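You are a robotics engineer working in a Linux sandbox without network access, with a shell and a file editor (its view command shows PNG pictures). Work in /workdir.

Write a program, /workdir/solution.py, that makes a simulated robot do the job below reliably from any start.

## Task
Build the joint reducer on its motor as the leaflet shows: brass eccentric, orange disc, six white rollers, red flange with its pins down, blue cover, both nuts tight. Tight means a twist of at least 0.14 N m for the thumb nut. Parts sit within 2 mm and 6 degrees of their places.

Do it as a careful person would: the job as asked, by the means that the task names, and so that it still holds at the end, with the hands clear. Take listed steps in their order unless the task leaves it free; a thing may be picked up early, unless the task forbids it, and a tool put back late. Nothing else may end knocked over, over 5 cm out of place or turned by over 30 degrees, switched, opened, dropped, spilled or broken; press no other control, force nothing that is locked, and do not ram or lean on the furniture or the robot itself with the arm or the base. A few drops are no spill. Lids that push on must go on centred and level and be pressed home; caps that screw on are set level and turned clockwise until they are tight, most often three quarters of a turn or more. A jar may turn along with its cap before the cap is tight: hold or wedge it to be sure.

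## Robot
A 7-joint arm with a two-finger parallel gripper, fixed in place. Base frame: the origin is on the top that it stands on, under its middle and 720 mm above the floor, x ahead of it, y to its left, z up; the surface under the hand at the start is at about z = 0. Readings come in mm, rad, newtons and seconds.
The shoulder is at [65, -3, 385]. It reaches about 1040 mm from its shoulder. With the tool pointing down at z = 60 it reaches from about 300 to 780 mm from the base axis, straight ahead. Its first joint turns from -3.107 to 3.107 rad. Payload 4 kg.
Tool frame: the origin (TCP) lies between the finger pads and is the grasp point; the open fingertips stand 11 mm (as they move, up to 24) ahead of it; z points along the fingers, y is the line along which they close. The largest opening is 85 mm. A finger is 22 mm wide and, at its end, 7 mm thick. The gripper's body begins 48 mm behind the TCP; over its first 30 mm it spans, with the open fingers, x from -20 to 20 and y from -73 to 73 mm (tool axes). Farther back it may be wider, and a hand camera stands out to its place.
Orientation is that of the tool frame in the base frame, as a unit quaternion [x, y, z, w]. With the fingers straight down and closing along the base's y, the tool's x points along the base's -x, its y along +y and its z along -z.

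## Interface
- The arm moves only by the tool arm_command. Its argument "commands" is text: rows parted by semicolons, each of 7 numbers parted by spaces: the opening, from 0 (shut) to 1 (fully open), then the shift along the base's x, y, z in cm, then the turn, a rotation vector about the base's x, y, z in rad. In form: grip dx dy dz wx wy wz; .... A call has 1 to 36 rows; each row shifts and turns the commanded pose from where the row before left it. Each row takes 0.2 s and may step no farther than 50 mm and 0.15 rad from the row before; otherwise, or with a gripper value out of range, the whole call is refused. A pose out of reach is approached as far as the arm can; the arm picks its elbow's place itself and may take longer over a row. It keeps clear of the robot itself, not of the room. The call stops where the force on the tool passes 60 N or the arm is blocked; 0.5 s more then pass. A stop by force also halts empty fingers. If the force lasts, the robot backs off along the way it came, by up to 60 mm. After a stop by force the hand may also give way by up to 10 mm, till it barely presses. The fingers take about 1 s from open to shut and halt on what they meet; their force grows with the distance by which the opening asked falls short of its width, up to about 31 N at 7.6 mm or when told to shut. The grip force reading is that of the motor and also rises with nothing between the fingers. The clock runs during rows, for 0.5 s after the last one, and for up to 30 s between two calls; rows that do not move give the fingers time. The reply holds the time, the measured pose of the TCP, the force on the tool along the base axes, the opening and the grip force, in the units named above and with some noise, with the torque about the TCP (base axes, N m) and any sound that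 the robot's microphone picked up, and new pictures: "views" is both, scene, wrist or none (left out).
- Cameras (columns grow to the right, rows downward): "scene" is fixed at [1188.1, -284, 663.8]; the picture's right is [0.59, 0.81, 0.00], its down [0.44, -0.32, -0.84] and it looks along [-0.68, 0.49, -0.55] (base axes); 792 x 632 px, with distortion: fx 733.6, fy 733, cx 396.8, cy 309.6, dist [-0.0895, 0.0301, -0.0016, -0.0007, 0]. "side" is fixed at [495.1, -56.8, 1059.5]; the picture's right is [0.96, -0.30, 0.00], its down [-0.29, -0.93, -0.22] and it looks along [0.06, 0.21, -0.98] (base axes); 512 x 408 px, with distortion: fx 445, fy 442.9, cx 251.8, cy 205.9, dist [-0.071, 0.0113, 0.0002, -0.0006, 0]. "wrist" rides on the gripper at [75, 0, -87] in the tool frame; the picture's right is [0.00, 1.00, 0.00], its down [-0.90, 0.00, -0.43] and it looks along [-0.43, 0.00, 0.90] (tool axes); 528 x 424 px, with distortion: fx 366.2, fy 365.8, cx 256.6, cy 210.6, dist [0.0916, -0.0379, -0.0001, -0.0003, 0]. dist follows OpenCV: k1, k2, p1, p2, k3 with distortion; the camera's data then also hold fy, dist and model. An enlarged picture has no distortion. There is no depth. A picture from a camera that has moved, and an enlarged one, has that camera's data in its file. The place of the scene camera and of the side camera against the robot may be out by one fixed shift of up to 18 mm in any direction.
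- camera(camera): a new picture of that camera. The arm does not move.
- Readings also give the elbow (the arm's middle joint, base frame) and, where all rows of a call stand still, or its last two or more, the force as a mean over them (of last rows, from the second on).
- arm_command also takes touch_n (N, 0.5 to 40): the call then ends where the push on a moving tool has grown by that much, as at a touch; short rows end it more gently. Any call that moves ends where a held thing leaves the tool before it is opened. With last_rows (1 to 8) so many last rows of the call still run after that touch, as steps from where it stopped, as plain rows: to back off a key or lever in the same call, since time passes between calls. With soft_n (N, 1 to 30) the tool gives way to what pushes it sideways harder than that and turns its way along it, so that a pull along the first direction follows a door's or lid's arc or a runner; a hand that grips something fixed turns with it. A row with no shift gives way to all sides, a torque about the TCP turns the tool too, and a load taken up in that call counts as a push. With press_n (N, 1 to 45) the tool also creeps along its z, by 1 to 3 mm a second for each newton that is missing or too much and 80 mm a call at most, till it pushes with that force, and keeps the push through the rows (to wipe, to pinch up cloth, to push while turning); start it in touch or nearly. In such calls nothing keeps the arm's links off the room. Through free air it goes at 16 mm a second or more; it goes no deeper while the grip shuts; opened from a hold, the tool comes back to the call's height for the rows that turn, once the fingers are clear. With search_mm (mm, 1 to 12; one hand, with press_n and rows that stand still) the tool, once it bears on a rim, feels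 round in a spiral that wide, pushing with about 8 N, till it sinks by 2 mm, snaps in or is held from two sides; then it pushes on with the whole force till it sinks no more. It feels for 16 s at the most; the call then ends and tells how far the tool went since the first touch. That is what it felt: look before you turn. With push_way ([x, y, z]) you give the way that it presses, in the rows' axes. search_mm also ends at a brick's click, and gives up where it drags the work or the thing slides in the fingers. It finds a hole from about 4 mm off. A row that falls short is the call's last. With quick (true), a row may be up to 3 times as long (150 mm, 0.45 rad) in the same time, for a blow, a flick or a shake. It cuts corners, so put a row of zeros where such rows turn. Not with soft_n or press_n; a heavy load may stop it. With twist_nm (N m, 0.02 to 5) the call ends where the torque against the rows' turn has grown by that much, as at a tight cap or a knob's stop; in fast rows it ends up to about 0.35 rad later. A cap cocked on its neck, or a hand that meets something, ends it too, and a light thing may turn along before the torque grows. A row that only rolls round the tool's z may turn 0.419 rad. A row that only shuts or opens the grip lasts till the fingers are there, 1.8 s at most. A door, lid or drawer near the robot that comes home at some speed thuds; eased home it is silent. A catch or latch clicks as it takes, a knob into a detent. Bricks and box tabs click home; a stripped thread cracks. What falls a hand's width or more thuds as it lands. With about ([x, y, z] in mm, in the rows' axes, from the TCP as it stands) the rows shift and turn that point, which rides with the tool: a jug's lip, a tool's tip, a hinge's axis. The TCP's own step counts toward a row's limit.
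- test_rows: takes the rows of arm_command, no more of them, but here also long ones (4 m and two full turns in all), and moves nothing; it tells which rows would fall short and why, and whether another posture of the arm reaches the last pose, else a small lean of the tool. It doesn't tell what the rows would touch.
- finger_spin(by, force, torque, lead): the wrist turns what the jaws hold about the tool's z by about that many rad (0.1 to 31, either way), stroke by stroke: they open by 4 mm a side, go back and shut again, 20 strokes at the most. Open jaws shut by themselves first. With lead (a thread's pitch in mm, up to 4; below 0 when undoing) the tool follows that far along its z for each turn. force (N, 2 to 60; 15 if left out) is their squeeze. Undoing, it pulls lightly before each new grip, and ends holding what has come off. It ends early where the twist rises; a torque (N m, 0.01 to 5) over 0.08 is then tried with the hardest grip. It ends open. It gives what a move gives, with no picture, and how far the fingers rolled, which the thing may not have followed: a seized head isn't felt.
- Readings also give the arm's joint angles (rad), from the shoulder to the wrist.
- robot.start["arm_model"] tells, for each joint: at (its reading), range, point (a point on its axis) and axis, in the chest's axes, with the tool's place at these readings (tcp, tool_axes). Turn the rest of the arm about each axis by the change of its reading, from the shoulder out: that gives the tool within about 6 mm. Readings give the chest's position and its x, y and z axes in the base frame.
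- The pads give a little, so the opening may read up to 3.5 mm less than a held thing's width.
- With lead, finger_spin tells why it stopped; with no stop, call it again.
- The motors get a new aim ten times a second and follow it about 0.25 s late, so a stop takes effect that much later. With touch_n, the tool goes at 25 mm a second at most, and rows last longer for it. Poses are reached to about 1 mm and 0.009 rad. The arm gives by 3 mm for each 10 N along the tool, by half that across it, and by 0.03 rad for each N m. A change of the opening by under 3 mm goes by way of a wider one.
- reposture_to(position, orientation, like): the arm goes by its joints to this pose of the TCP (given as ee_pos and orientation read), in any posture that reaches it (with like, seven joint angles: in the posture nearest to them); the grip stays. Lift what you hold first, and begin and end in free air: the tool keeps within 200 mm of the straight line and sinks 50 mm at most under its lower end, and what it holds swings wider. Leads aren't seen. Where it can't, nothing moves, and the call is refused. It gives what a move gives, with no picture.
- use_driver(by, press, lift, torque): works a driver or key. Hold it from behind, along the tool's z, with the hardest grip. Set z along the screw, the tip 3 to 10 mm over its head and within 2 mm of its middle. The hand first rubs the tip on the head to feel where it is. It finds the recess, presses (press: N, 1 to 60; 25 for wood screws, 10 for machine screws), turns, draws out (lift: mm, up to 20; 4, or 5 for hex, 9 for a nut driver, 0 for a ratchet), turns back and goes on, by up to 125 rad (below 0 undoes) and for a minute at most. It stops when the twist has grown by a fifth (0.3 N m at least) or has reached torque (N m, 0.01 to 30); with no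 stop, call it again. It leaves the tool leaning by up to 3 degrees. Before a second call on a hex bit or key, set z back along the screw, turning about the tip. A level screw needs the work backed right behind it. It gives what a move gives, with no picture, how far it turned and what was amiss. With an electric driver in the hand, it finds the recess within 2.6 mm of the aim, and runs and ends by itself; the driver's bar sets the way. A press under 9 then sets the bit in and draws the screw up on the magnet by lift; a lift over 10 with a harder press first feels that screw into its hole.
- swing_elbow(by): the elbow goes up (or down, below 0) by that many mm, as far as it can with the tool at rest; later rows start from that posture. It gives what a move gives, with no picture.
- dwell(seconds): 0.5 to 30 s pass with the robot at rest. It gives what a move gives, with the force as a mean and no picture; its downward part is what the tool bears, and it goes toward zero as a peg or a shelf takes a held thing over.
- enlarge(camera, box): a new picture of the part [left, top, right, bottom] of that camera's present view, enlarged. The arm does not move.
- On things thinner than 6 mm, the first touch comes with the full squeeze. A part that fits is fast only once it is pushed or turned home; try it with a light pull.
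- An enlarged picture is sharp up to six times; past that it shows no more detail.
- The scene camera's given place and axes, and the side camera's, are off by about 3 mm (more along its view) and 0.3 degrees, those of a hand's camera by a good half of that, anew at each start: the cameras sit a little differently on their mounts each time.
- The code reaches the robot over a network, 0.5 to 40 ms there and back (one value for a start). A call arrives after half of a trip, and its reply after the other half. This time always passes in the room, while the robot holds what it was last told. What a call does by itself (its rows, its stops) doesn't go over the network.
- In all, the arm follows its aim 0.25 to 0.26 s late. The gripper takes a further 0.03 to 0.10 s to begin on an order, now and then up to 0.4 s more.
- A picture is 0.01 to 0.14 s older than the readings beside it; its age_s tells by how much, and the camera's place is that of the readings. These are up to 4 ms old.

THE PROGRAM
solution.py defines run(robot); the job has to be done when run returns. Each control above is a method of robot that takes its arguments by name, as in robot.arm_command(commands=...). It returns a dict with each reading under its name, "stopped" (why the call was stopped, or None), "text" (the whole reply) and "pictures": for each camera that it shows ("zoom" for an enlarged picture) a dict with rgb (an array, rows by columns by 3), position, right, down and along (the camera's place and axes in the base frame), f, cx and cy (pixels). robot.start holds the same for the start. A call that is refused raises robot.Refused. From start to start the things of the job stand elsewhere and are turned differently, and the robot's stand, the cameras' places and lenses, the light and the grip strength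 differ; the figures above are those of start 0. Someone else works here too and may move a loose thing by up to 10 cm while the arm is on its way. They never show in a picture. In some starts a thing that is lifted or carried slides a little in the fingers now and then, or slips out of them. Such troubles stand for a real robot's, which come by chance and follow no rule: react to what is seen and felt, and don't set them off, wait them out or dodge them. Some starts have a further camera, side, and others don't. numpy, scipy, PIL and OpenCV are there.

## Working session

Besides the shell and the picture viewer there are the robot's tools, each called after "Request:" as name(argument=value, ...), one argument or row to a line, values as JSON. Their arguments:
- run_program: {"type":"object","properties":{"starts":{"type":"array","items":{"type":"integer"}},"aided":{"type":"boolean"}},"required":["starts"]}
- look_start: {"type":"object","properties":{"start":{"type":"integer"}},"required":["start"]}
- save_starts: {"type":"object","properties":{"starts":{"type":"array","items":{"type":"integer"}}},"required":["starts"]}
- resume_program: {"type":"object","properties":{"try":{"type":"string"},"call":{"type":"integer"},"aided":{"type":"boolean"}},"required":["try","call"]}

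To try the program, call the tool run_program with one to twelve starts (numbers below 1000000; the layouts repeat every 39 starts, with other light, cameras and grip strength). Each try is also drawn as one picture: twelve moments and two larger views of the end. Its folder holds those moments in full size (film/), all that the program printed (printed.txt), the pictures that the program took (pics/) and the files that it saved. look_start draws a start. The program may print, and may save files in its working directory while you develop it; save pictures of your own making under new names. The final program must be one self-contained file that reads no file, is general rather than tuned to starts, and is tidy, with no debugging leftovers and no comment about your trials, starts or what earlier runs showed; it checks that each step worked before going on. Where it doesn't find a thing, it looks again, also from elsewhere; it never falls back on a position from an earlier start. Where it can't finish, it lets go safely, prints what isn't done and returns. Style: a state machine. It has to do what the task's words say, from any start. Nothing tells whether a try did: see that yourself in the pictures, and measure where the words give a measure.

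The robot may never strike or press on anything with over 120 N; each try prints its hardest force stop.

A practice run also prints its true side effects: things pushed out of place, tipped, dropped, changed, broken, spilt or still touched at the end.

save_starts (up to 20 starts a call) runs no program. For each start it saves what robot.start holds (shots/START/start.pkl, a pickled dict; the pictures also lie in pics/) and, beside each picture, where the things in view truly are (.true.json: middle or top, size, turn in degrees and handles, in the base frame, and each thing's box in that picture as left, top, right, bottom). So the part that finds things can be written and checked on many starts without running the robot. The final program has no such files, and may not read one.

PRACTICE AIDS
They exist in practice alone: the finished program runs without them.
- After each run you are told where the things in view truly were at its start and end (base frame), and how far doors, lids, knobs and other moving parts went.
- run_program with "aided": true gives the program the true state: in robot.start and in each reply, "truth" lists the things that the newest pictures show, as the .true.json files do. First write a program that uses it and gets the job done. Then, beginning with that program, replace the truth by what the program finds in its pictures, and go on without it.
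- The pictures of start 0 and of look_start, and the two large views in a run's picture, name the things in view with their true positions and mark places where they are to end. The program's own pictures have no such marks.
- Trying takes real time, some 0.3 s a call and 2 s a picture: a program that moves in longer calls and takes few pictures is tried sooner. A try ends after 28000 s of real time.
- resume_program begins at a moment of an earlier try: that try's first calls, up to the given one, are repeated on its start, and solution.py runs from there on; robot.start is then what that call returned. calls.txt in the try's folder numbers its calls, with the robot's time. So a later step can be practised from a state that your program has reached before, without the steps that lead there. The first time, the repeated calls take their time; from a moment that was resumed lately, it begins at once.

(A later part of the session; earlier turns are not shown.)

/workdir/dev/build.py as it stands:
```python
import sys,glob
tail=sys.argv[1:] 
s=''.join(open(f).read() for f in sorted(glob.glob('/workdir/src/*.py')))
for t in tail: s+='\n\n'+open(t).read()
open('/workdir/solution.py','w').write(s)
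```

View /workdir/my/a.png

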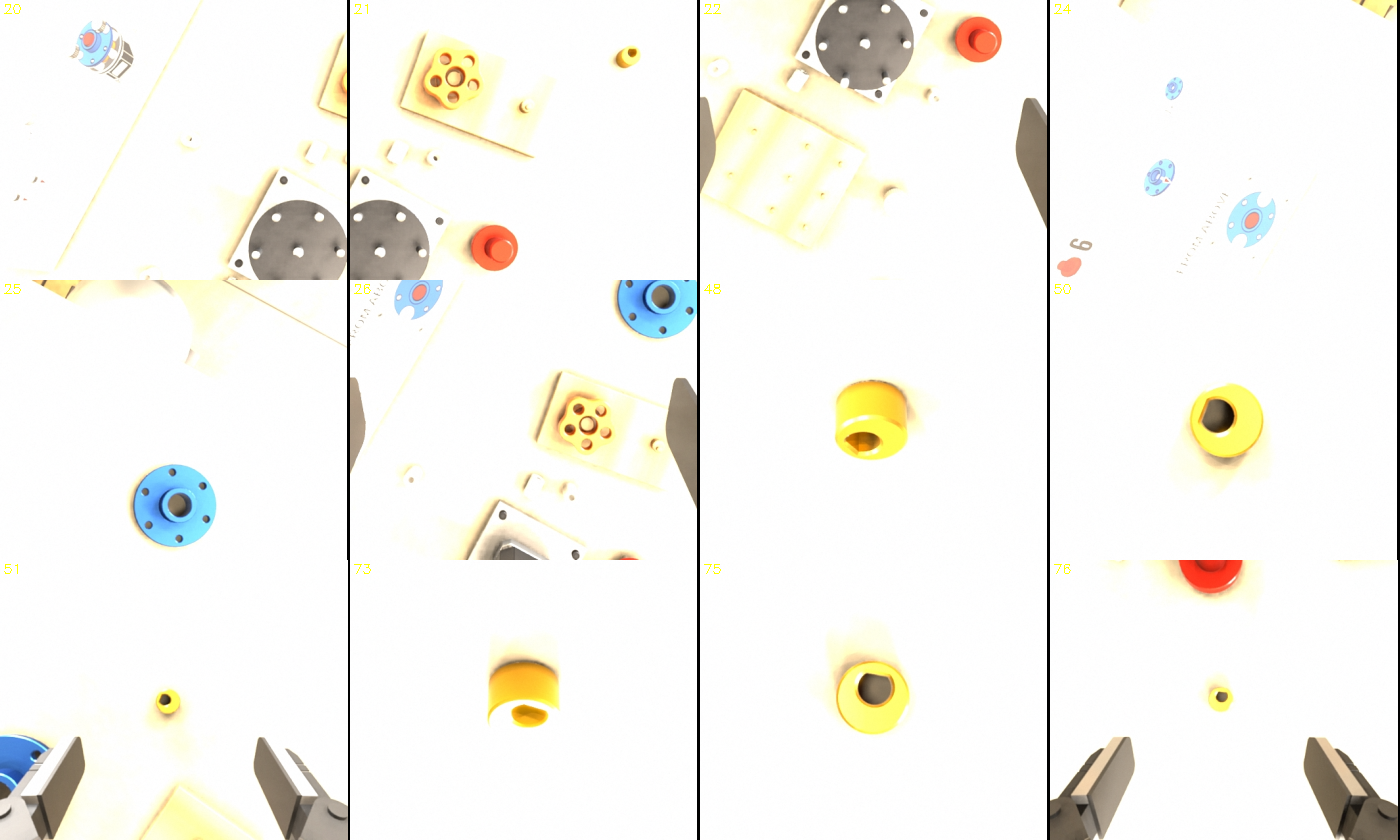

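Request:
save_starts(
  starts=[5000,5001,5002,5003,5004,5005,5006,5007,5008,5009,5010,5011,5012,5013,5014,5015,5016,5017,5018,5019],
)

```text
shots/5000: start.pkl, pics/000_scene.true.json, pics/000_wrist.true.json, pics/000_side.true.json
shots/5001: start.pkl, pics/000_scene.true.json, pics/000_wrist.true.json, pics/000_side.true.json
shots/5002: start.pkl, pics/000_scene.true.json, pics/000_wrist.true.json, pics/000_side.true.json
shots/5003: start.pkl, pics/000_scene.true.json, pics/000_wrist.true.json, pics/000_side.true.json
shots/5004: start.pkl, pics/000_scene.true.json, pics/000_wrist.true.json, pics/000_side.true.json
shots/5005: start.pkl, pics/000_scene.true.json, pics/000_wrist.true.json, pics/000_side.true.json
shots/5006: start.pkl, pics/000_scene.true.json, pics/000_wrist.true.json, pics/000_side.true.json
shots/5007: start.pkl, pics/000_scene.true.json, pics/000_wrist.true.json, pics/000_side.true.json
shots/5008: start.pkl, pics/000_scene.true.json, pics/000_wrist.true.json, pics/000_side.true.json
shots/5009: start.pkl, pics/000_scene.true.json, pics/000_wrist.true.json, pics/000_side.true.json
shots/5010: start.pkl, pics/000_scene.true.json, pics/000_wrist.true.json, pics/000_side.true.json
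shots/5011: start.pkl, pics/000_scene.true.json, pics/000_wrist.true.json, pics/000_side.true.json
shots/5012: start.pkl, pics/000_scene.true.json, pics/000_wrist.true.json, pics/000_side.true.json
shots/5013: start.pkl, pics/000_scene.true.json, pics/000_wrist.true.json, pics/000_side.true.json
shots/5014: start.pkl, pics/000_scene.true.json, pics/000_wrist.true.json, pics/000_side.true.json
shots/5015: start.pkl, pics/000_scene.true.json, pics/000_wrist.true.json, pics/000_side.true.json
shots/5016: start.pkl, pics/000_scene.true.json, pics/000_wrist.true.json, pics/000_side.true.json
shots/5017: start.pkl, pics/000_scene.true.json, pics/000_wrist.true.json, pics/000_side.true.json
shots/5018: start.pkl, pics/000_scene.true.json, pics/000_wrist.true.json, pics/000_side.true.json
shots/5019: start.pkl, pics/000_scene.true.json, pics/000_wrist.true.json, pics/000_side.true.json
```

Request:
save_starts(
  starts=[5020,5021,5022,5023,5024,5025,5026,5027,5028,5029,5030,5031,5032,5033,5034,5035,5036,5037,5038,5039],
)

```text
shots/5020: start.pkl, pics/000_scene.true.json, pics/000_wrist.true.json, pics/000_side.true.json
shots/5021: start.pkl, pics/000_scene.true.json, pics/000_wrist.true.json, pics/000_side.true.json
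shots/5022: start.pkl, pics/000_scene.true.json, pics/000_wrist.true.json, pics/000_side.true.json
shots/5023: start.pkl, pics/000_scene.true.json, pics/000_wrist.true.json, pics/000_side.true.json
shots/5024: start.pkl, pics/000_scene.true.json, pics/000_wrist.true.json, pics/000_side.true.json
shots/5025: start.pkl, pics/000_scene.true.json, pics/000_wrist.true.json, pics/000_side.true.json
shots/5026: start.pkl, pics/000_scene.true.json, pics/000_wrist.true.json, pics/000_side.true.json
shots/5027: start.pkl, pics/000_scene.true.json, pics/000_wrist.true.json, pics/000_side.true.json
shots/5028: start.pkl, pics/000_scene.true.json, pics/000_wrist.true.json, pics/000_side.true.json
shots/5029: start.pkl, pics/000_scene.true.json, pics/000_wrist.true.json, pics/000_side.true.json
shots/5030: start.pkl, pics/000_scene.true.json, pics/000_wrist.true.json, pics/000_side.true.json
shots/5031: start.pkl, pics/000_scene.true.json, pics/000_wrist.true.json, pics/000_side.true.json
shots/5032: start.pkl, pics/000_scene.true.json, pics/000_wrist.true.json, pics/000_side.true.json
shots/5033: start.pkl, pics/000_scene.true.json, pics/000_wrist.true.json, pics/000_side.true.json
shots/5034: start.pkl, pics/000_scene.true.json, pics/000_wrist.true.json, pics/000_side.true.json
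shots/5035: start.pkl, pics/000_scene.true.json, pics/000_wrist.true.json, pics/000_side.true.json
shots/5036: start.pkl, pics/000_scene.true.json, pics/000_wrist.true.json, pics/000_side.true.json
shots/5037: start.pkl, pics/000_scene.true.json, pics/000_wrist.true.json, pics/000_side.true.json
shots/5038: start.pkl, pics/000_scene.true.json, pics/000_wrist.true.json, pics/000_side.true.json
shots/5039: start.pkl, pics/000_scene.true.json, pics/000_wrist.true.json, pics/000_side.true.json
```

```bash
cd /workdir && python3 - <<'EOF'
import cv2,numpy as np,glob
o={}
for f in glob.glob('/workdir/shots/*/pics/000_wrist.png')+glob.glob('/workdir/runs/*/pics/000_wrist.png'):
    n=int(f.split('/')[3].split('start')[-1])
    if n in o: continue
    im=cv2.imread(f); sc=cv2.imread(f.replace('wrist','scene')); o[n]=(n,int(np.median(im)),round(float((im.max(axis=2)>=254).mean()),2),int(np.median(sc)))
o=list(o.values()); print(len(o),sorted(o,key=lambda x:-x[1])[:10]); print(np.percentile([x[1] for x in o],[0,5,25,50,75,95]))
print([x for x in o if x[0]%39==32])
ims=[cv2.resize(cv2.imread(f'/workdir/shots/{n}/pics/000_{c}.png'),(440,352)) for n in (32,5024) for c in('wrist','scene')]
cv2.imwrite('/workdir/my/a.png',np.vstack([np.hstack(ims[:2]),np.hstack(ims[2:])]))
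EOF
```

```text
167 [(32, 254, 0.71, 126), (31, 174, 0.1, 137), (5027, 173, 0.12, 113), (5013, 163, 0.0, 168), (5004, 155, 0.06, 135), (312, 154, 0.0, 126), (46, 148, 0.02, 147), (5021, 148, 0.0, 148), (43, 148, 0.0, 132), (217, 148, 0.12, 117)]
[ 79.  94. 110. 119. 130. 148.]
[(71, 112, 0.0, 106), (149, 125, 0.0, 155), (110, 103, 0.0, 129), (32, 254, 0.71, 126), (5024, 124, 0.0, 135), (305, 123, 0.0, 108)]
```

View /workdir/my/a.png

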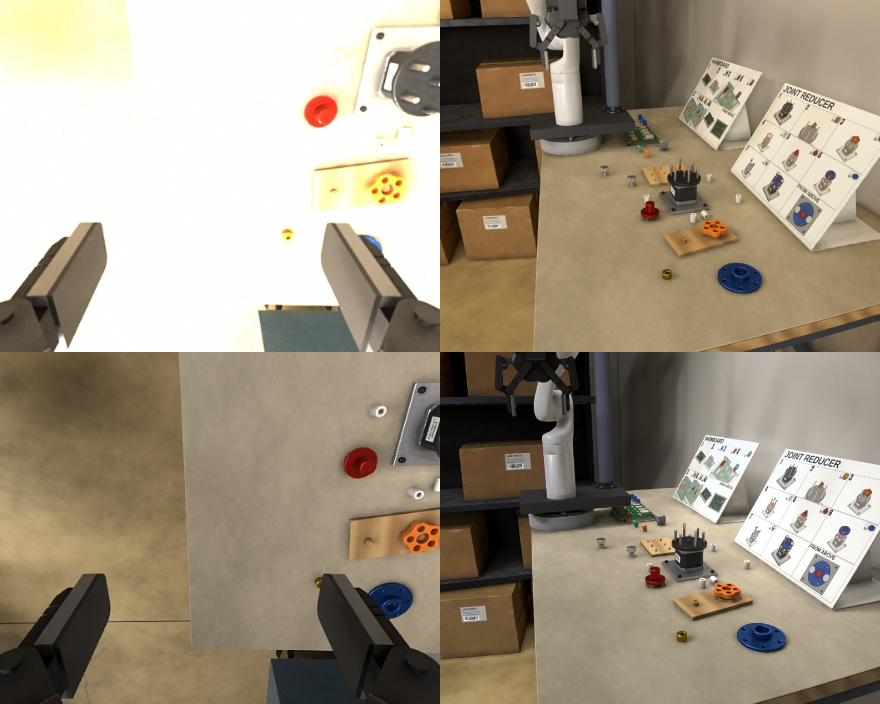

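```bash
cd /workdir && ls && wc -l src/*.py
```

```text
dev
my
pics
runs
shots
solution.py
src
start0
  116 src/a_base.py
  155 src/b_arm.py
  285 src/c_shapes.py
  187 src/d_vision.py
  333 src/e_find.py
  175 src/f_bench.py
  216 src/g_plan.py
  424 src/h_job.py
 1891 total
```

```bash
cd /workdir && cat src/h_job.py
```

```text
# ---------------------------------------------------------------- the job

@dataclass(frozen=True)
class Step:
    """A part's place over the motor's plate, the top of what it goes over, and how far it is then screwed down."""
    shape: Part
    place: tuple
    entry: float
    thread: float = 0.0


STEPS = (Step(ECCENTRIC, (-THROW, 0, 6), SHAFT_HEIGHT), Step(DISC, (-THROW, 0, 5), 12.0),
         *(Step(ROLLER, (*at, 10), PIN_HEIGHT if k % 3 else STUD_HEIGHT) for k, at in enumerate(circle_of(6, PIN_CIRCLE))),
         Step(FLANGE, (0, 0, 23), SHAFT_HEIGHT), Step(COVER, (0, 0, 29), 42.5),
         *(Step(NUT, (side * PIN_CIRCLE, 0, 39), STUD_HEIGHT, 6.0) for side in (1, -1)))
NUT_TORQUE, NUT_PITCH = 0.2, 1.0
ECCENTRIC_LEEWAY, ECCENTRIC_LIMIT = np.radians((2.5, 6.0))
DISC_LEEWAY, DISC_PLAY, FLANGE_PLAY = np.radians((3.0, 5.3, 4.5))
MOST_SETBACKS, MOST_GRASPS, MOST_TRIMS = 30, 18, 8
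SURVEYS = ((260, 440, 0.0), (230, 350, 0.5), (400, 440, 0.5))


class Job:
    """The states. Each is a method that does its work, checks it and returns the next state, or raises Trouble."""

    def __init__(self, robot):
        self.rig = Rig(robot)
        self.arm, self.bench, self.planner = self.rig.arm, self.rig.bench, Planner(self.rig)
        self.motor = self.sighting = self.part = self.stance = self.shift = self.origin = self.retreat = self.lost = None
        self.ready = self.for_seat = self.tight = self.dropped = False
        self.done = self.setbacks = self.grasps = self.surveys = self.misfits = self.trims = 0
        self.twist = np.inf

    @property
    def step(self):
        return STEPS[self.done]

    @property
    def seat(self):
        return self.motor.pose @ Pose(np.array(self.step.place) + PLATE_TOP * UP)

    # Finding things

    def start(self):
        self.rig.untwist()
        return self.find_motor

    def find_motor(self):
        """Looks down on the bench from above its near part, at one bearing after another."""
        rig = self.rig
        rig.floor = HIGH_FLOOR
        for bearing in (0.0, 0.5, -0.5, 1.0, -1.0, 1.5, -1.5):
            if rig.stand_off(at_height(self.arm.shoulder + 480 * flat(bearing), 0), 450, heading=bearing):
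                for guess in motor_guesses(rig.look(), 2):
                    view = rig.look_at(guess + 50 * UP, 95)
                    self.sighting = view, fit_motor(view, guess)
                    if self.sighting[1].score > 0.5:
                        return self.measure_motor
        raise Trouble("the motor is nowhere to be seen")

    def measure_motor(self):
        """Looks at the motor from three sides, which also tells how the camera really sits on the hand."""
        rig, (view, motor) = self.rig, self.sighting
        sightings, close_ups = [(view, motor.pose)], []
        shaft = at_height(motor.pose.p, PLATE_TOP + SHAFT_HEIGHT)
        rig.floor = 120.0
        for side in (0.0, 1.75, -1.75):
            if rig.stand_off(shaft, 185, -CAMERA_SLANT, self.arm.bearing(shaft) + side):
                view = rig.look_at(shaft - 15 * UP, 62)
                seen = refine(slide(motor, [view], 10, 1.0), [view], (5, 5, 4, 0.01, 0.01, 0.05), reaches=(3, 2, 1.2, 0.8, 0.5, 0.4, 0.3))
                if seen.score > 0.45:
                    sightings.append((view, seen.pose))
                    close_ups.append(rig.look_at(shaft, 0))
        if len(close_ups) < 2:
            raise Trouble("the motor could not be measured")
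        pose, rig.mount_error = calibrate(sightings)
        for view in close_ups:
            view.camera = view.stated @ rig.mount_error
        flats = [sum(refine(Thing(SHAFT_END, pose.turned(UP * half)), [view], (0.2, 0.2, 0, 0, 0, 0), reaches=(0.4, 0.3)).score
                     for view in close_ups) for half in (0, np.pi)]
        self.motor = Thing(MOTOR, pose.turned(UP * np.pi * np.argmax(flats)))
        self.bench.fixtures.append(self.motor)
        return self.survey

    def survey(self):
        """Looks over the whole bench, each time from other places."""
        rig, bench, middle, views = self.rig, self.bench, self.motor.pose.p, []
        radius, distance, offset = SURVEYS[self.surveys % len(SURVEYS)]
        self.surveys += 1
        wall_known = any(thing.shape is LEAFLET for thing in bench.fixtures)
        radius, rig.floor = (radius, LOW_FLOOR) if wall_known else (min(radius, SURVEYS[0][0]), HIGH_FLOOR)
        for place in [middle, *(middle + radius * flat(self.arm.bearing(middle) + offset + k * TAU / 6) for k in range(6))]:
            if rig.stand_off(place, distance, heading=self.arm.bearing(place), without=bench.things()):
                views += rig.tiles()
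        if not views:
            raise Trouble("the bench could not be looked over")
        bench.fixtures += find_fixtures(views, self.motor, bench.fixtures)
        bench.loose = [thing for thing in bench.loose
                       if (thing.refusals and self.surveys % 4 if thing.shape is CLUTTER else thing.score > 0.7)]
        bench.tint = bench_tint(views) if bench.tint is None else bench.tint
        bench.take_stock(views, missing=self.step.shape if self.surveys > 1 else None)
        bench.ground += bare_ground(views, bench.fixtures, [thing for thing in bench.loose if thing.shape is not CLUTTER], bench.tint)
        rig.floor = LOW_FLOOR
        return self.choose if any(thing.shape is self.step.shape for thing in bench.loose) else self.search_motor

    def search(self):
        """Looks round the place where a part was lost."""
        bench, lost, before = self.bench, self.lost, self.bench.things()
        if self.rig.stand_off(at_height(lost.pose.p, 0), 330, without=before):
            bench.take_stock(self.rig.tiles(), missing=lost.shape)
        found = any(thing.shape is lost.shape and thing.score > 0.6 for thing in bench.things(*before))
        if not found and apart(lost.pose.p, self.motor.pose.p) < 130:
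            return self.search_motor
        self.lost = None
        return self.choose

    def search_motor(self):
        """Looks whether the missing part lies on top of the motor."""
        shape, self.lost = (self.lost or self.step).shape, None
        views = self.two_views(self.motor.pose @ (0, 0, PLATE_TOP + 20), 200, 64, self.bench.things())
        self.part = views and find_stray(shape, views, self.motor, self.bench.things(), self.bench.tint)
        if not self.part:
            return self.choose
        self.bench.loose.append(self.part)
        return self.inspect

    def two_views(self, place, distance, half, without):
        """Enlarged views of the place from above and from the side, as far as the camera can get them."""
        return [self.rig.look_at(place, half) for slant, spread in ((-0.9, 0.2), (0.0, 0.9))
                if self.rig.stand_off(place, distance, slant, spread=spread, without=without)][::-1]

    def choose(self):
        if self.done == len(STEPS):
            return self.park
        if self.step.shape is FLANGE and abs(self.twist) > ECCENTRIC_LEEWAY and self.trims <= MOST_TRIMS:
            return self.check_eccentric
        parts = [thing for thing in self.bench.loose if thing.shape is self.step.shape]
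        if not parts:
            self.setbacks += 3
            return self.survey if self.setbacks <= MOST_SETBACKS else self.give_up
        self.part = max(parts, key=lambda part: min(part.score, 0.62) + 0.25 * is_upright(part.pose) - 0.3 * part.refusals
                        - apart(part.pose.p, self.seat.p) / 1e4)
        return self.inspect

    def inspect(self):
        """Measures the part from close by, from the side and from above, and takes stock of its neighbours."""
        rig, bench, part, place = self.rig, self.bench, self.part, self.part.pose.p
        views = self.two_views(place, 170 + part.shape.size, part.shape.size + 24, [part])
        bench.loose.remove(part)
        if not views:
            bench.loose.append(Thing(CLUTTER, Pose(at_height(place, 0))))
            raise Trouble("the camera cannot get a view of the part")
        seen = identify(PALE if part.shape in PALE else (part.shape,), place, views, bench.things(), 0.55)
        if not is_upright(part.pose) or place[2] > PLATE_TOP:
            seen = likeliest([seen, refine(part, views, (2, 2, 1.5, 0.15, 0.15, 0.15), bench.things())], 1)[0]
        if seen.score < 0.45:
            self.lost = part if is_upright(part.pose) and part.score > 0.55 else None
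            if place[2] < PLATE_TOP and (seen.score > 0.33 or (seen.score > 0.2 and not self.lost)):
                bench.loose.append(Thing(CLUTTER, Pose(at_height(place, 0)), refusals=int(seen.score < 0.4)))
            raise Trouble(f"there is no {part.shape.name} where one was seen")
        self.part = replace(settled(seen, bench.fixtures), refusals=part.refusals)
        bench.loose.append(self.part)
        bench.take_stock([rig.look()], self.part)
        self.ready = seen.shape is self.step.shape
        if seen.shape is not part.shape:
            return self.choose
        return self.read_pins if self.ready and seen.shape is FLANGE and seen.pose.axis[2] > 0.95 else self.plan

    def read_pins(self):
        """Looks under the flange's plate to see how its pins are turned; if they do not show, it must go elsewhere first."""
        rig, part = self.rig, self.part
        foot = part.pose @ (0, 0, -13)
        for side in (None, 1.5, -1.5):
            if rig.stand_off(foot, 190, -1.1, side and self.arm.bearing(foot) + side, 0.2, [part]):
                yaw = pins_turn(part, rig.look_at(foot, 26), self.bench.things(part))
                if yaw is not None:
                    part.pose = part.pose.turned(UP * (yaw - part.pose.yaw))
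                    return self.plan
        self.ready = self.grasps >= 3
        return self.plan

    # Handling a part

    def plan(self):
        """Takes the part straight to its seat if it can, else to a better place first, else makes room round it."""
        part, planner = self.part, self.planner
        self.stance = planner.straight_grasp(part, self.seat) if self.ready else None
        self.for_seat = self.stance is not None
        self.stance = self.stance or planner.regrasp(part)
        return self.pick if self.stance else self.make_room

    def make_room(self):
        """Drags a part that the fingers cannot get round into the open, or else moves its neighbour."""
        part = self.part
        part.refusals += 1
        self.setbacks += 1
        near = [thing for thing in self.bench.loose if thing.shape is not CLUTTER and thing.refusals < part.refusals
                and apart(thing.pose.p, part.pose.p) < thing.shape.size + 70]
        if self.setbacks <= MOST_SETBACKS:
            if not near or self.setbacks % 3:
                self.stance, self.shift = self.planner.dragging(part) or (None, None)
                if self.stance:
                    return self.drag
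            if near:
                self.part = min(near, key=lambda thing: apart(thing.pose.p, part.pose.p) - thing.shape.size)
                return self.inspect
        raise Trouble(f"the fingers cannot get at the {part.shape.name}")

    def drag(self):
        """Bears on the part with the shut fingers and draws it along."""
        arm, stance, part = self.arm, self.stance, self.part
        self.planner.failed.append(stance.pose)
        arm.grip(0)
        self.rig.travel(stance.hover)
        self.retreat = stance.hover.p
        self.rig.approach(stance.pose)
        self.bench.loose.remove(part)
        self.lost, start = replace(part, pose=part.pose.shifted(self.shift)), arm.pose.p
        arm.press([STILL] * 8, press_n=6)
        arm.move(arm.aim.shifted(self.shift), 4.0, touch_n=15)
        self.retreat = self.retreat + at_height(arm.pose.p - start, 0)
        self.back_out()
        return self.search

    def pick(self):
        rig, arm, part, stance = self.rig, self.arm, self.part, self.stance
        self.grasps += 1
        if self.grasps > MOST_GRASPS:
            return self.give_up
        self.planner.failed.append(stance.pose)
        arm.grip(stance.opening)
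        rig.travel(stance.hover)
        view = rig.look_at(part.pose.p, part.shape.size + 20)
        seen = refine(part, [view], (1, 1, 0, 0, 0, 0), self.bench.things(part))
        if seen.shown > 3 * part.shape.size and (seen.score < 0.33 or apart(seen.pose.p, part.pose.p) > 2.5):
            raise Trouble(f"the {part.shape.name} has moved")
        self.retreat = stance.hover.p
        rig.approach(stance.pose)
        if abs(arm.grip(0) - stance.width) > 3.5:
            arm.grip(stance.opening)
            raise Trouble(f"the fingers did not get the {part.shape.name}")
        self.planner.failed.pop()
        held = arm.pose.inverse() @ part.pose
        rig.held, arm.load_width = Thing(part.shape, held.shifted((0, 0 if part.shape.lobed else -held.p[1], 0))), arm.width
        self.bench.loose.remove(part)
        if self.for_seat and self.step.thread and apart(part.pose.p, self.seat.p) < 2:
            return self.screw
        self.origin = stance
        rig.feel_held(carried=False)
        self.back_out()
        return self.carry if self.for_seat else self.set_down

    def back_out(self):
        if self.retreat is not None:
            self.arm.move(Pose(self.retreat, self.arm.aim.R), 15.0)
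            self.retreat = None

    def set_down(self):
        rig, arm = self.rig, self.arm
        stance = self.planner.setting_down(rig.held, arm.width) or self.origin
        place = stance.pose @ rig.held.pose
        rig.travel(stance.hover)
        rig.feel_held()
        goal = stance.pose.shifted(UP * (place.p[2] - (stance.pose @ rig.held.pose.p)[2]))
        self.retreat = stance.hover.p
        rig.approach(goal.shifted(3 * UP))
        arm.correct(goal.shifted(-3 * UP), 2.0, touch_n=3)
        self.part = toppled(Thing(rig.held.shape, arm.pose @ rig.held.pose))
        self.bench.loose.append(self.part)
        self.planner.used_spots.append(self.part.pose.p)
        rig.release(stance.opening)
        self.back_out()
        return self.inspect if self.part.shape is self.step.shape else self.choose

    def carry(self):
        """Brings the part over its seat, and again if it has shifted in the fingers on the way."""
        rig = self.rig
        for _ in range(3):
            stance, before = self.planner.seating(rig.held, self.seat, -0.5), rig.held.pose
            if not stance:
                break
            rig.travel(stance.hover)
            rig.feel_held()
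            self.stance = replace(stance, pose=stance.pose @ before @ rig.held.pose.inverse())
            if np.linalg.norm(before.p - rig.held.pose.p) < 1.5 and angle_between(before.axis, rig.held.pose.axis) < 0.03:
                return self.insert
        return self.set_down

    def insert(self):
        """Lowers the part onto its seat, or onto its thread; where it catches, the hand feels for the hole."""
        rig, arm, step = self.rig, self.arm, self.step
        goal = self.stance.pose.shifted(UP * step.thread)
        self.retreat = self.stance.hover.p
        rig.approach(self.stance.pose.shifted(UP * (step.entry + 2 - step.place[2] - step.shape.surface[:, 2].min())))
        arm.correct(goal.shifted(-2 * UP), 2.0 if step.thread else 4.0, touch_n=4 if step.thread else 8)
        for _ in range(2):
            if arm.pose.p[2] > goal.p[2] + 2:
                arm.press([STILL] * 3, press_n=12, search_mm=3)
        if arm.pose.p[2] > goal.p[2] + 2:
            self.misfits += 1
            raise Trouble(f"the {step.shape.name} does not go home")
        if step.thread:
            return self.screw
        rig.release(self.stance.opening)
        return self.verify

    def screw(self):
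        """Turns the nut down until the twist rises to the tightening torque."""
        self.rig.held = None
        stops = (self.arm.spin(by=30, torque=NUT_TORQUE, lead=NUT_PITCH) for _ in range(6))
        self.tight = "rose to the torque" in next(filter(None, stops), "")
        return self.verify

    def verify(self):
        """Looks whether the part is on its seat, stuck above it, or gone."""
        rig, bench, step, seat = self.rig, self.bench, self.step, self.seat
        self.back_out()
        views, things = [rig.look_at(seat.p, step.shape.size + 24)], bench.things()
        slack = (0.7, 0.7, 1.0, 0, 0, 0.1 * (step.shape.fold < 24))
        seated, *raised = (refine(Thing(step.shape, seat.shifted(UP * up)), views, slack, things) for up in (0, *range(5, 32, 3)))
        seen = best([seated] + [replace(thing, score=thing.score - 0.08) for thing in raised])
        if seen.score > 0.4 and seen.pose.p[2] < seat.p[2] + 3.5 and (self.tight or not step.thread):
            bench.fitted.append(Thing(step.shape, seat))
            self.done += 1
            self.setbacks = self.grasps = self.misfits = 0
            self.tight = False
            self.planner = Planner(rig)
            return self.check_flange if step.shape is FLANGE else self.choose
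        if seen.score > 0.4:
            bench.loose.append(seen)
        else:
            self.lost = Thing(step.shape, seat)
        raise Trouble(f"the {step.shape.name} is not on its seat")

    def check_eccentric(self):
        """The eccentric has play on its shaft, so the disc and the rollers may have pushed it round."""
        rig, eccentric = self.rig, self.bench.fitted[0]
        self.trims += 1
        stance = self.planner.trimming(eccentric, ECCENTRIC.band.high + 1)
        if not stance:
            raise Trouble("the fingers cannot get at the eccentric")
        self.arm.grip(stance.opening)
        rig.travel(stance.hover)
        twist = eccentric_turn(eccentric, rig.look_at(eccentric.pose.p, 24), self.bench.things(eccentric))
        if twist is None:
            self.planner.failed.append(stance.pose)
            return self.choose
        self.twist = twist
        if abs(twist) > ECCENTRIC_LEEWAY and self.trims <= MOST_TRIMS:
            self.turn_back(stance, twist)
        return self.choose

    def check_flange(self):
        """A flange that has twisted in the fingers gives itself away by pushing the disc round; it is turned back through its play."""
        rig, disc, flange = self.rig, self.bench.fitted[1], self.bench.fitted[-1]
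        twist = disc_turn(disc, rig.look_at(disc.pose.p, 48), self.bench.things(disc))
        stance = abs(twist) > DISC_LEEWAY and self.planner.trimming(flange, FLANGE.band.low + 3)
        if stance:
            self.arm.grip(stance.opening)
            rig.travel(stance.hover)
            self.turn_back(stance, np.sign(twist) * (FLANGE_PLAY + 2 * max(0, abs(twist) - DISC_PLAY)))
        return self.choose

    def turn_back(self, stance, twist):
        """With the fingertips bearing down beside a fitted part, takes it lightly and turns it about the shaft."""
        arm, shaft = self.arm, Pose(self.motor.pose.p)
        self.retreat = stance.hover.p
        self.rig.approach(stance.pose)
        arm.press([STILL] * 8, press_n=5)
        shift = (shaft.turned(-twist * UP) @ shaft.inverse() @ arm.aim).p - arm.aim.p
        arm.opening = stance.width - 3.5
        arm.press([STILL] * 6 + [(shift / 3, -twist * UP / 3)] * 3 + [STILL] * 2, press_n=5)
        arm.grip(stance.opening)
        self.back_out()

    # Troubles and endings

    def after(self, trouble):
        """The state that follows a trouble."""
        self.setbacks += 1
        self.dropped = isinstance(trouble, Dropped)
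        if self.dropped:
            self.lost = Thing(self.rig.held.shape, self.arm.pose @ self.rig.held.pose)
            self.rig.held, self.arm.load_width = None, 0.0
        beyond = self.setbacks - MOST_SETBACKS
        return self.recover if beyond <= 0 else self.give_up if beyond <= 5 else None

    def recover(self):
        if self.dropped and apart(self.lost.pose.p, self.seat.p) < 5:
            self.lost = None
            return self.verify
        self.back_out()
        if self.motor is None:
            return self.find_motor
        if self.rig.held:
            return self.carry if self.for_seat and self.misfits % 2 else self.set_down
        return self.choose if self.lost is None else self.search

    def give_up(self):
        self.setbacks = max(self.setbacks, MOST_SETBACKS + 1)
        self.back_out()
        if self.rig.held:
            self.set_down()
        return self.park

    def park(self):
        self.rig.travel(self.rig.neutral(Pose(at_height(self.arm.pose.p, 350))))
        return None


def run(robot):
    job = Job(robot)
    state = job.start
    while state:
        try:
            state = state()
        except (Trouble, robot.Refused) as trouble:
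            state = job.after(trouble)
    undone = [step.shape.name for step in STEPS[job.done:]]
    if job.trims and abs(job.twist) > ECCENTRIC_LIMIT:
        undone.append("setting the eccentric square to the shaft's flat")
    print("Not done: " + ", ".join(undone) if undone else "The reducer is built.")
```

```bash
cd /workdir && python3 dev/build.py && wc solution.py && python3 -m pyflakes solution.py 2>&1 | head; grep -n "print\|open(\|import " solution.py; cat src/a_base.py src/b_arm.py
```

```text
 1891 11699 98250 solution.py
python3.13: No module named pyflakes
5:from contextlib import suppress
6:from dataclasses import dataclass, field, replace
7:from functools import cached_property, lru_cache
8:from itertools import islice, product
10:import cv2
11:import numpy as np
12:from scipy import ndimage, optimize
13:from scipy.spatial.transform import Rotation
480:def printed_frame(half, low, high):
524:                (*printed_frame(210, 0, 303), *printed_frame(201.8, 8.2, 270)), 0)
1891:    print("Not done: " + ", ".join(undone) if undone else "The reducer is built.")
"""Builds the joint reducer on its motor: eccentric, disc, six rollers, flange, cover, two thumb nuts.

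Lengths are in mm and angles in rad, in the robot's base frame unless said otherwise.
"""
from contextlib import suppress
from dataclasses import dataclass, field, replace
from functools import cached_property, lru_cache
from itertools import islice, product

import cv2
import numpy as np
from scipy import ndimage, optimize
from scipy.spatial.transform import Rotation

TAU = 2 * np.pi
UP = np.array([0.0, 0.0, 1.0])


class Trouble(Exception):
    """A step did not work out; the state machine decides what to do about it."""


class NoWay(Trouble):
    """The hand cannot be brought to a pose."""


class Dropped(Trouble):
    """The part has left the fingers."""


# ---------------------------------------------------------------- geometry

def unit(v):
    v = np.asarray(v, float)
    return v / np.maximum(np.linalg.norm(v, axis=-1, keepdims=True), 1e-9)


def wrap(angle, period=TAU):
    return (angle + period / 2) % period - period / 2


def turn(vector):
    return cv2.Rodrigues(np.asarray(vector, float))[0]


def turn_z(angle):
    return turn(UP * angle)


def turn_of(matrix):
    return Rotation.from_matrix(matrix).as_rotvec()


def flat(angle):
    """The level unit vector at this azimuth."""
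    return np.array([np.cos(angle), np.sin(angle), 0.0])


def azimuth(v):
    return np.arctan2(v[1], v[0])


def angle_between(a, b):
    return np.arctan2(np.linalg.norm(np.cross(a, b)), np.dot(a, b))


def swing(a, b):
    """The shortest turn, as a rotation vector, that takes direction a to b."""
    axis = np.cross(a, b)
    if np.linalg.norm(axis) < 1e-9:
        axis = np.cross(a, flat(1.0))
    return unit(axis) * angle_between(a, b)


def apart(a, b):
    """The level distance between two points."""
    return np.hypot(a[0] - b[0], a[1] - b[1])


def at_height(point, z):
    return np.array([point[0], point[1], z], float)


@dataclass(frozen=True)
class Pose:
    p: np.ndarray
    R: np.ndarray = field(default_factory=lambda: np.eye(3))

    def __matmul__(self, other):
        if isinstance(other, Pose):
            return Pose(self.p + self.R @ other.p, self.R @ other.R)
        return self.p + np.asarray(other, float) @ self.R.T

    def inverse(self):
        return Pose(-self.R.T @ self.p, self.R.T)

    def shifted(self, by):
        return Pose(self.p + by, self.R)

    def turned(self, vector):
        return Pose(self.p, turn(vector) @ self.R)

    @property
    def axis(self):
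        return self.R[:, 2]

    @property
    def yaw(self):
        """The turn about the vertical that is left once the z axis is swung to the vertical."""
        vertical = UP if self.axis[2] >= 0 else -UP
        return azimuth(turn(swing(self.axis, vertical)) @ self.R[:, 0])


def nudged(pose, change):
    """The pose after a small shift and turn, both in the base frame."""
    return Pose(pose.p + change[:3], turn(change[3:6]) @ pose.R)


# ---------------------------------------------------------------- arm

UPPER_ARM, FOREARM, HAND_LENGTH = 420.8, 314.4, 309.5
FULL_OPENING = 85.0
CAMERA_SLANT = 0.4447
CAMERA_IN_TOOL = Pose(np.array([75.0, 0.0, -87.0]), turn([0, -CAMERA_SLANT, 0]) @ turn_z(np.pi / 2))
STILL = (np.zeros(3), np.zeros(3))


def tool_turn(heading, lean=0.0):
    """Fingers down with the camera's side toward heading; lean swings the fingertips that way too."""
    return turn_z(heading) @ turn([0, -lean, 0]) @ np.diag([1.0, -1.0, -1.0])


def lean_and_heading(pose):
    lean = swing(-UP, pose.axis)
    return lean, azimuth(turn(-lean) @ pose.R[:, 0])


def stated_camera(picture):
    axes = np.column_stack([picture["right"], picture["down"], picture["along"]])
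    return Pose(np.array(picture["position"], float), Rotation.from_matrix(axes).as_matrix())


class Arm:
    """Moves the tool and keeps the latest readings, brought in line with the places given for the hand camera."""

    def __init__(self, robot):
        self.robot = robot
        self.bias = np.zeros(6)
        self.note(robot.start)
        true = stated_camera(robot.start["pictures"]["wrist"]) @ CAMERA_IN_TOOL.inverse()
        self.bias = np.concatenate([true.p - self.pose.p, turn_of(true.R @ self.pose.R.T)])
        self.note(robot.start)
        self.aim, self.lags = self.pose, []
        self.shoulder = np.array(robot.start["chest position"]) + at_height(robot.start["arm_model"]["point"][0], 0)
        self.opening, self.load_width = FULL_OPENING, 0.0

    def note(self, reply):
        read = Pose(np.array(reply["ee_pos"], float), Rotation.from_quat(reply["orientation"]).as_matrix())
        self.pose = nudged(read, self.bias)
        self.force = np.array(reply["force"], float)
        self.width = reply["gripper_width"]
        self.joints = np.array(reply["joint angles"])
        return reply

    def bearing(self, point):
        return azimuth(point - self.shoulder)

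    def posture(self, pose):
        """With the elbow up: the wrist's reach, the upper arm's tilt, the wrist's bend forward and aside, and its roll."""
        span = pose.p - HAND_LENGTH * pose.axis - self.shoulder
        reach = np.linalg.norm(span)
        at_wrist, at_shoulder = (np.arccos(np.clip((near ** 2 + reach ** 2 - far ** 2) / (2 * near * reach), -1, 1))
                                 for near, far in ((FOREARM, UPPER_ARM), (UPPER_ARM, FOREARM)))
        normal = flat(azimuth(span) + np.pi / 2)
        forearm = turn(normal * at_wrist) @ span / reach
        bend = swing(forearm, pose.axis)
        forward, aside = bend @ normal, np.cross(normal, bend) @ forearm
        hinge = unit(bend) if forward > 0.1 else normal
        roll = np.arctan2(np.cross(hinge, pose.R[:, 1]) @ pose.axis, -hinge @ pose.R[:, 1])
        return reach, angle_between(UP, span) - at_shoulder, forward, aside, roll

    def ease(self, pose):
        """How far a pose is from the arm's limits: 1 is comfortable, below 0 is to be avoided."""
        reach, tilt, forward, aside, roll = self.posture(pose)
        unbent = (forward - 0.12) / 0.4
        if reach > 620 and abs(aside) < 0.2 and forward > -0.4:
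            unbent = max(unbent, 0.3)
        return min(1.0, unbent, (729 - reach) / 30, (reach - 255) / 40, (tilt - 0.05) / 0.3, (1.95 - np.hypot(forward, aside)) / 0.2,
                   (apart(pose.p - HAND_LENGTH * pose.axis, self.shoulder) - 130) / 60, (2.7 - abs(roll)) / 0.5)

    def path(self, start, goal, step=45.0, arc=False):
        """Poses from start to goal, straight or in an arc round the base; the tool rolls the way its joint allows."""
        (lean, heading), (last_lean, last_heading) = lean_and_heading(start), lean_and_heading(goal)
        bearing, last_bearing = self.bearing(start.p), self.bearing(goal.p)
        sweep = wrap(last_bearing - bearing)
        roll = wrap(last_heading - heading)
        if abs(roll) > 0.5:
            roll = wrap(last_heading - last_bearing) - wrap(heading - bearing) + sweep
        radius, last_radius = apart(start.p, self.shoulder), apart(goal.p, self.shoulder)
        length = np.linalg.norm(goal.p - start.p) + arc * 0.3 * abs(sweep) * max(radius, last_radius)
        count = int(max(1, np.ceil(length / step), np.ceil((abs(roll) + np.linalg.norm(last_lean - lean)) / 0.14)))
        poses = []
        for t in np.arange(1, count + 1) / count:
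            point = start.p + t * (goal.p - start.p)
            if arc:
                point = at_height(self.shoulder + (radius + t * (last_radius - radius)) * flat(bearing + t * sweep), point[2])
            poses.append(Pose(point, turn(lean + t * (last_lean - lean)) @ tool_turn(heading + t * roll)))
        return poses

    def send(self, rows, **options):
        """Runs rows of (shift, turn) with the present opening; returns why they were stopped, or None."""
        grip = self.opening / FULL_OPENING
        text = "; ".join(" ".join(f"{x:.5f}" for x in (grip, *np.divide(shift, 10), *spin)) for shift, spin in rows)
        stopped = self.note(self.robot.arm_command(commands=text, **options))["stopped"]
        for shift, spin in rows:
            self.aim = self.aim.shifted(shift).turned(spin)
        if not stopped and self.off(self.aim, 4.0, 0.03):
            self.note(self.robot.dwell(seconds=1.0))
        if stopped or self.off(self.aim, 8.0, 0.06):
            self.aim, self.lags = self.pose, []
        else:
            far = np.linalg.norm(np.sum([shift for shift, _ in rows], axis=0)) > 70
            self.lags = [*([] if far else self.lags[-3:]), (*(self.aim.p - self.pose.p), *turn_of(self.aim.R @ self.pose.R.T))]
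        if self.width < 0.55 * self.load_width - 1:
            raise Dropped("the part slipped out of the fingers")
        return stopped

    def off(self, pose, distance, angle):
        return np.linalg.norm(pose.p - self.pose.p) > distance or np.linalg.norm(turn_of(pose.R @ self.pose.R.T)) > angle

    def follow(self, poses, **options):
        rows = [(b.p - a.p, turn_of(b.R @ a.R.T)) for a, b in zip([self.aim, *poses], poses)]
        for i in range(0, len(rows), 36):
            stopped = self.send(rows[i:i + 36], **options)
            if stopped:
                return stopped
        return None

    def move(self, goal, step=45.0, **options):
        return self.follow(self.path(self.aim, goal, step), **options)

    def correct(self, goal, step=10.0, **options):
        """Moves to the goal, allowing for how far the tool has lately stayed behind its aim."""
        return self.move(nudged(goal, np.mean(self.lags or [np.zeros(6)], axis=0)), step, **options)

    def press(self, rows, **options):
        """Runs rows while the tool pushes downward with a set force."""
        self.send(rows, push_way=[0, 0, -1], **options)
        self.aim, self.lags = self.pose, []

    def grip(self, opening):
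        self.opening, self.load_width = float(np.clip(opening, 0, FULL_OPENING)), 0.0
        self.send([STILL])
        return self.width

    def spin(self, **options):
        """Turns what the fingers hold, stroke by stroke, and lets go; returns why it stopped, or None."""
        self.load_width = 0.0
        reply = self.note(self.robot.finger_spin(**options))
        self.aim, self.lags, self.opening = self.pose, [], self.width
        return reply["stopped"]

    def twisted(self):
        """Whether the elbow or the wrist has swung out of the usual posture."""
        return self.joints[5] < -0.5 or np.any(abs(self.joints[[2, 4, 6]]) > (1.3, 2.0, 2.9))

    def reposture(self, pose):
        like = [self.bearing(pose.p), 0.8, 0.0, 1.5, 0.0, 0.8, 0.0]
        self.note(self.robot.reposture_to(position=pose.p.tolist(), like=like,
                                          orientation=Rotation.from_matrix(pose.R).as_quat().tolist()))
        self.aim, self.lags = self.pose, []
```

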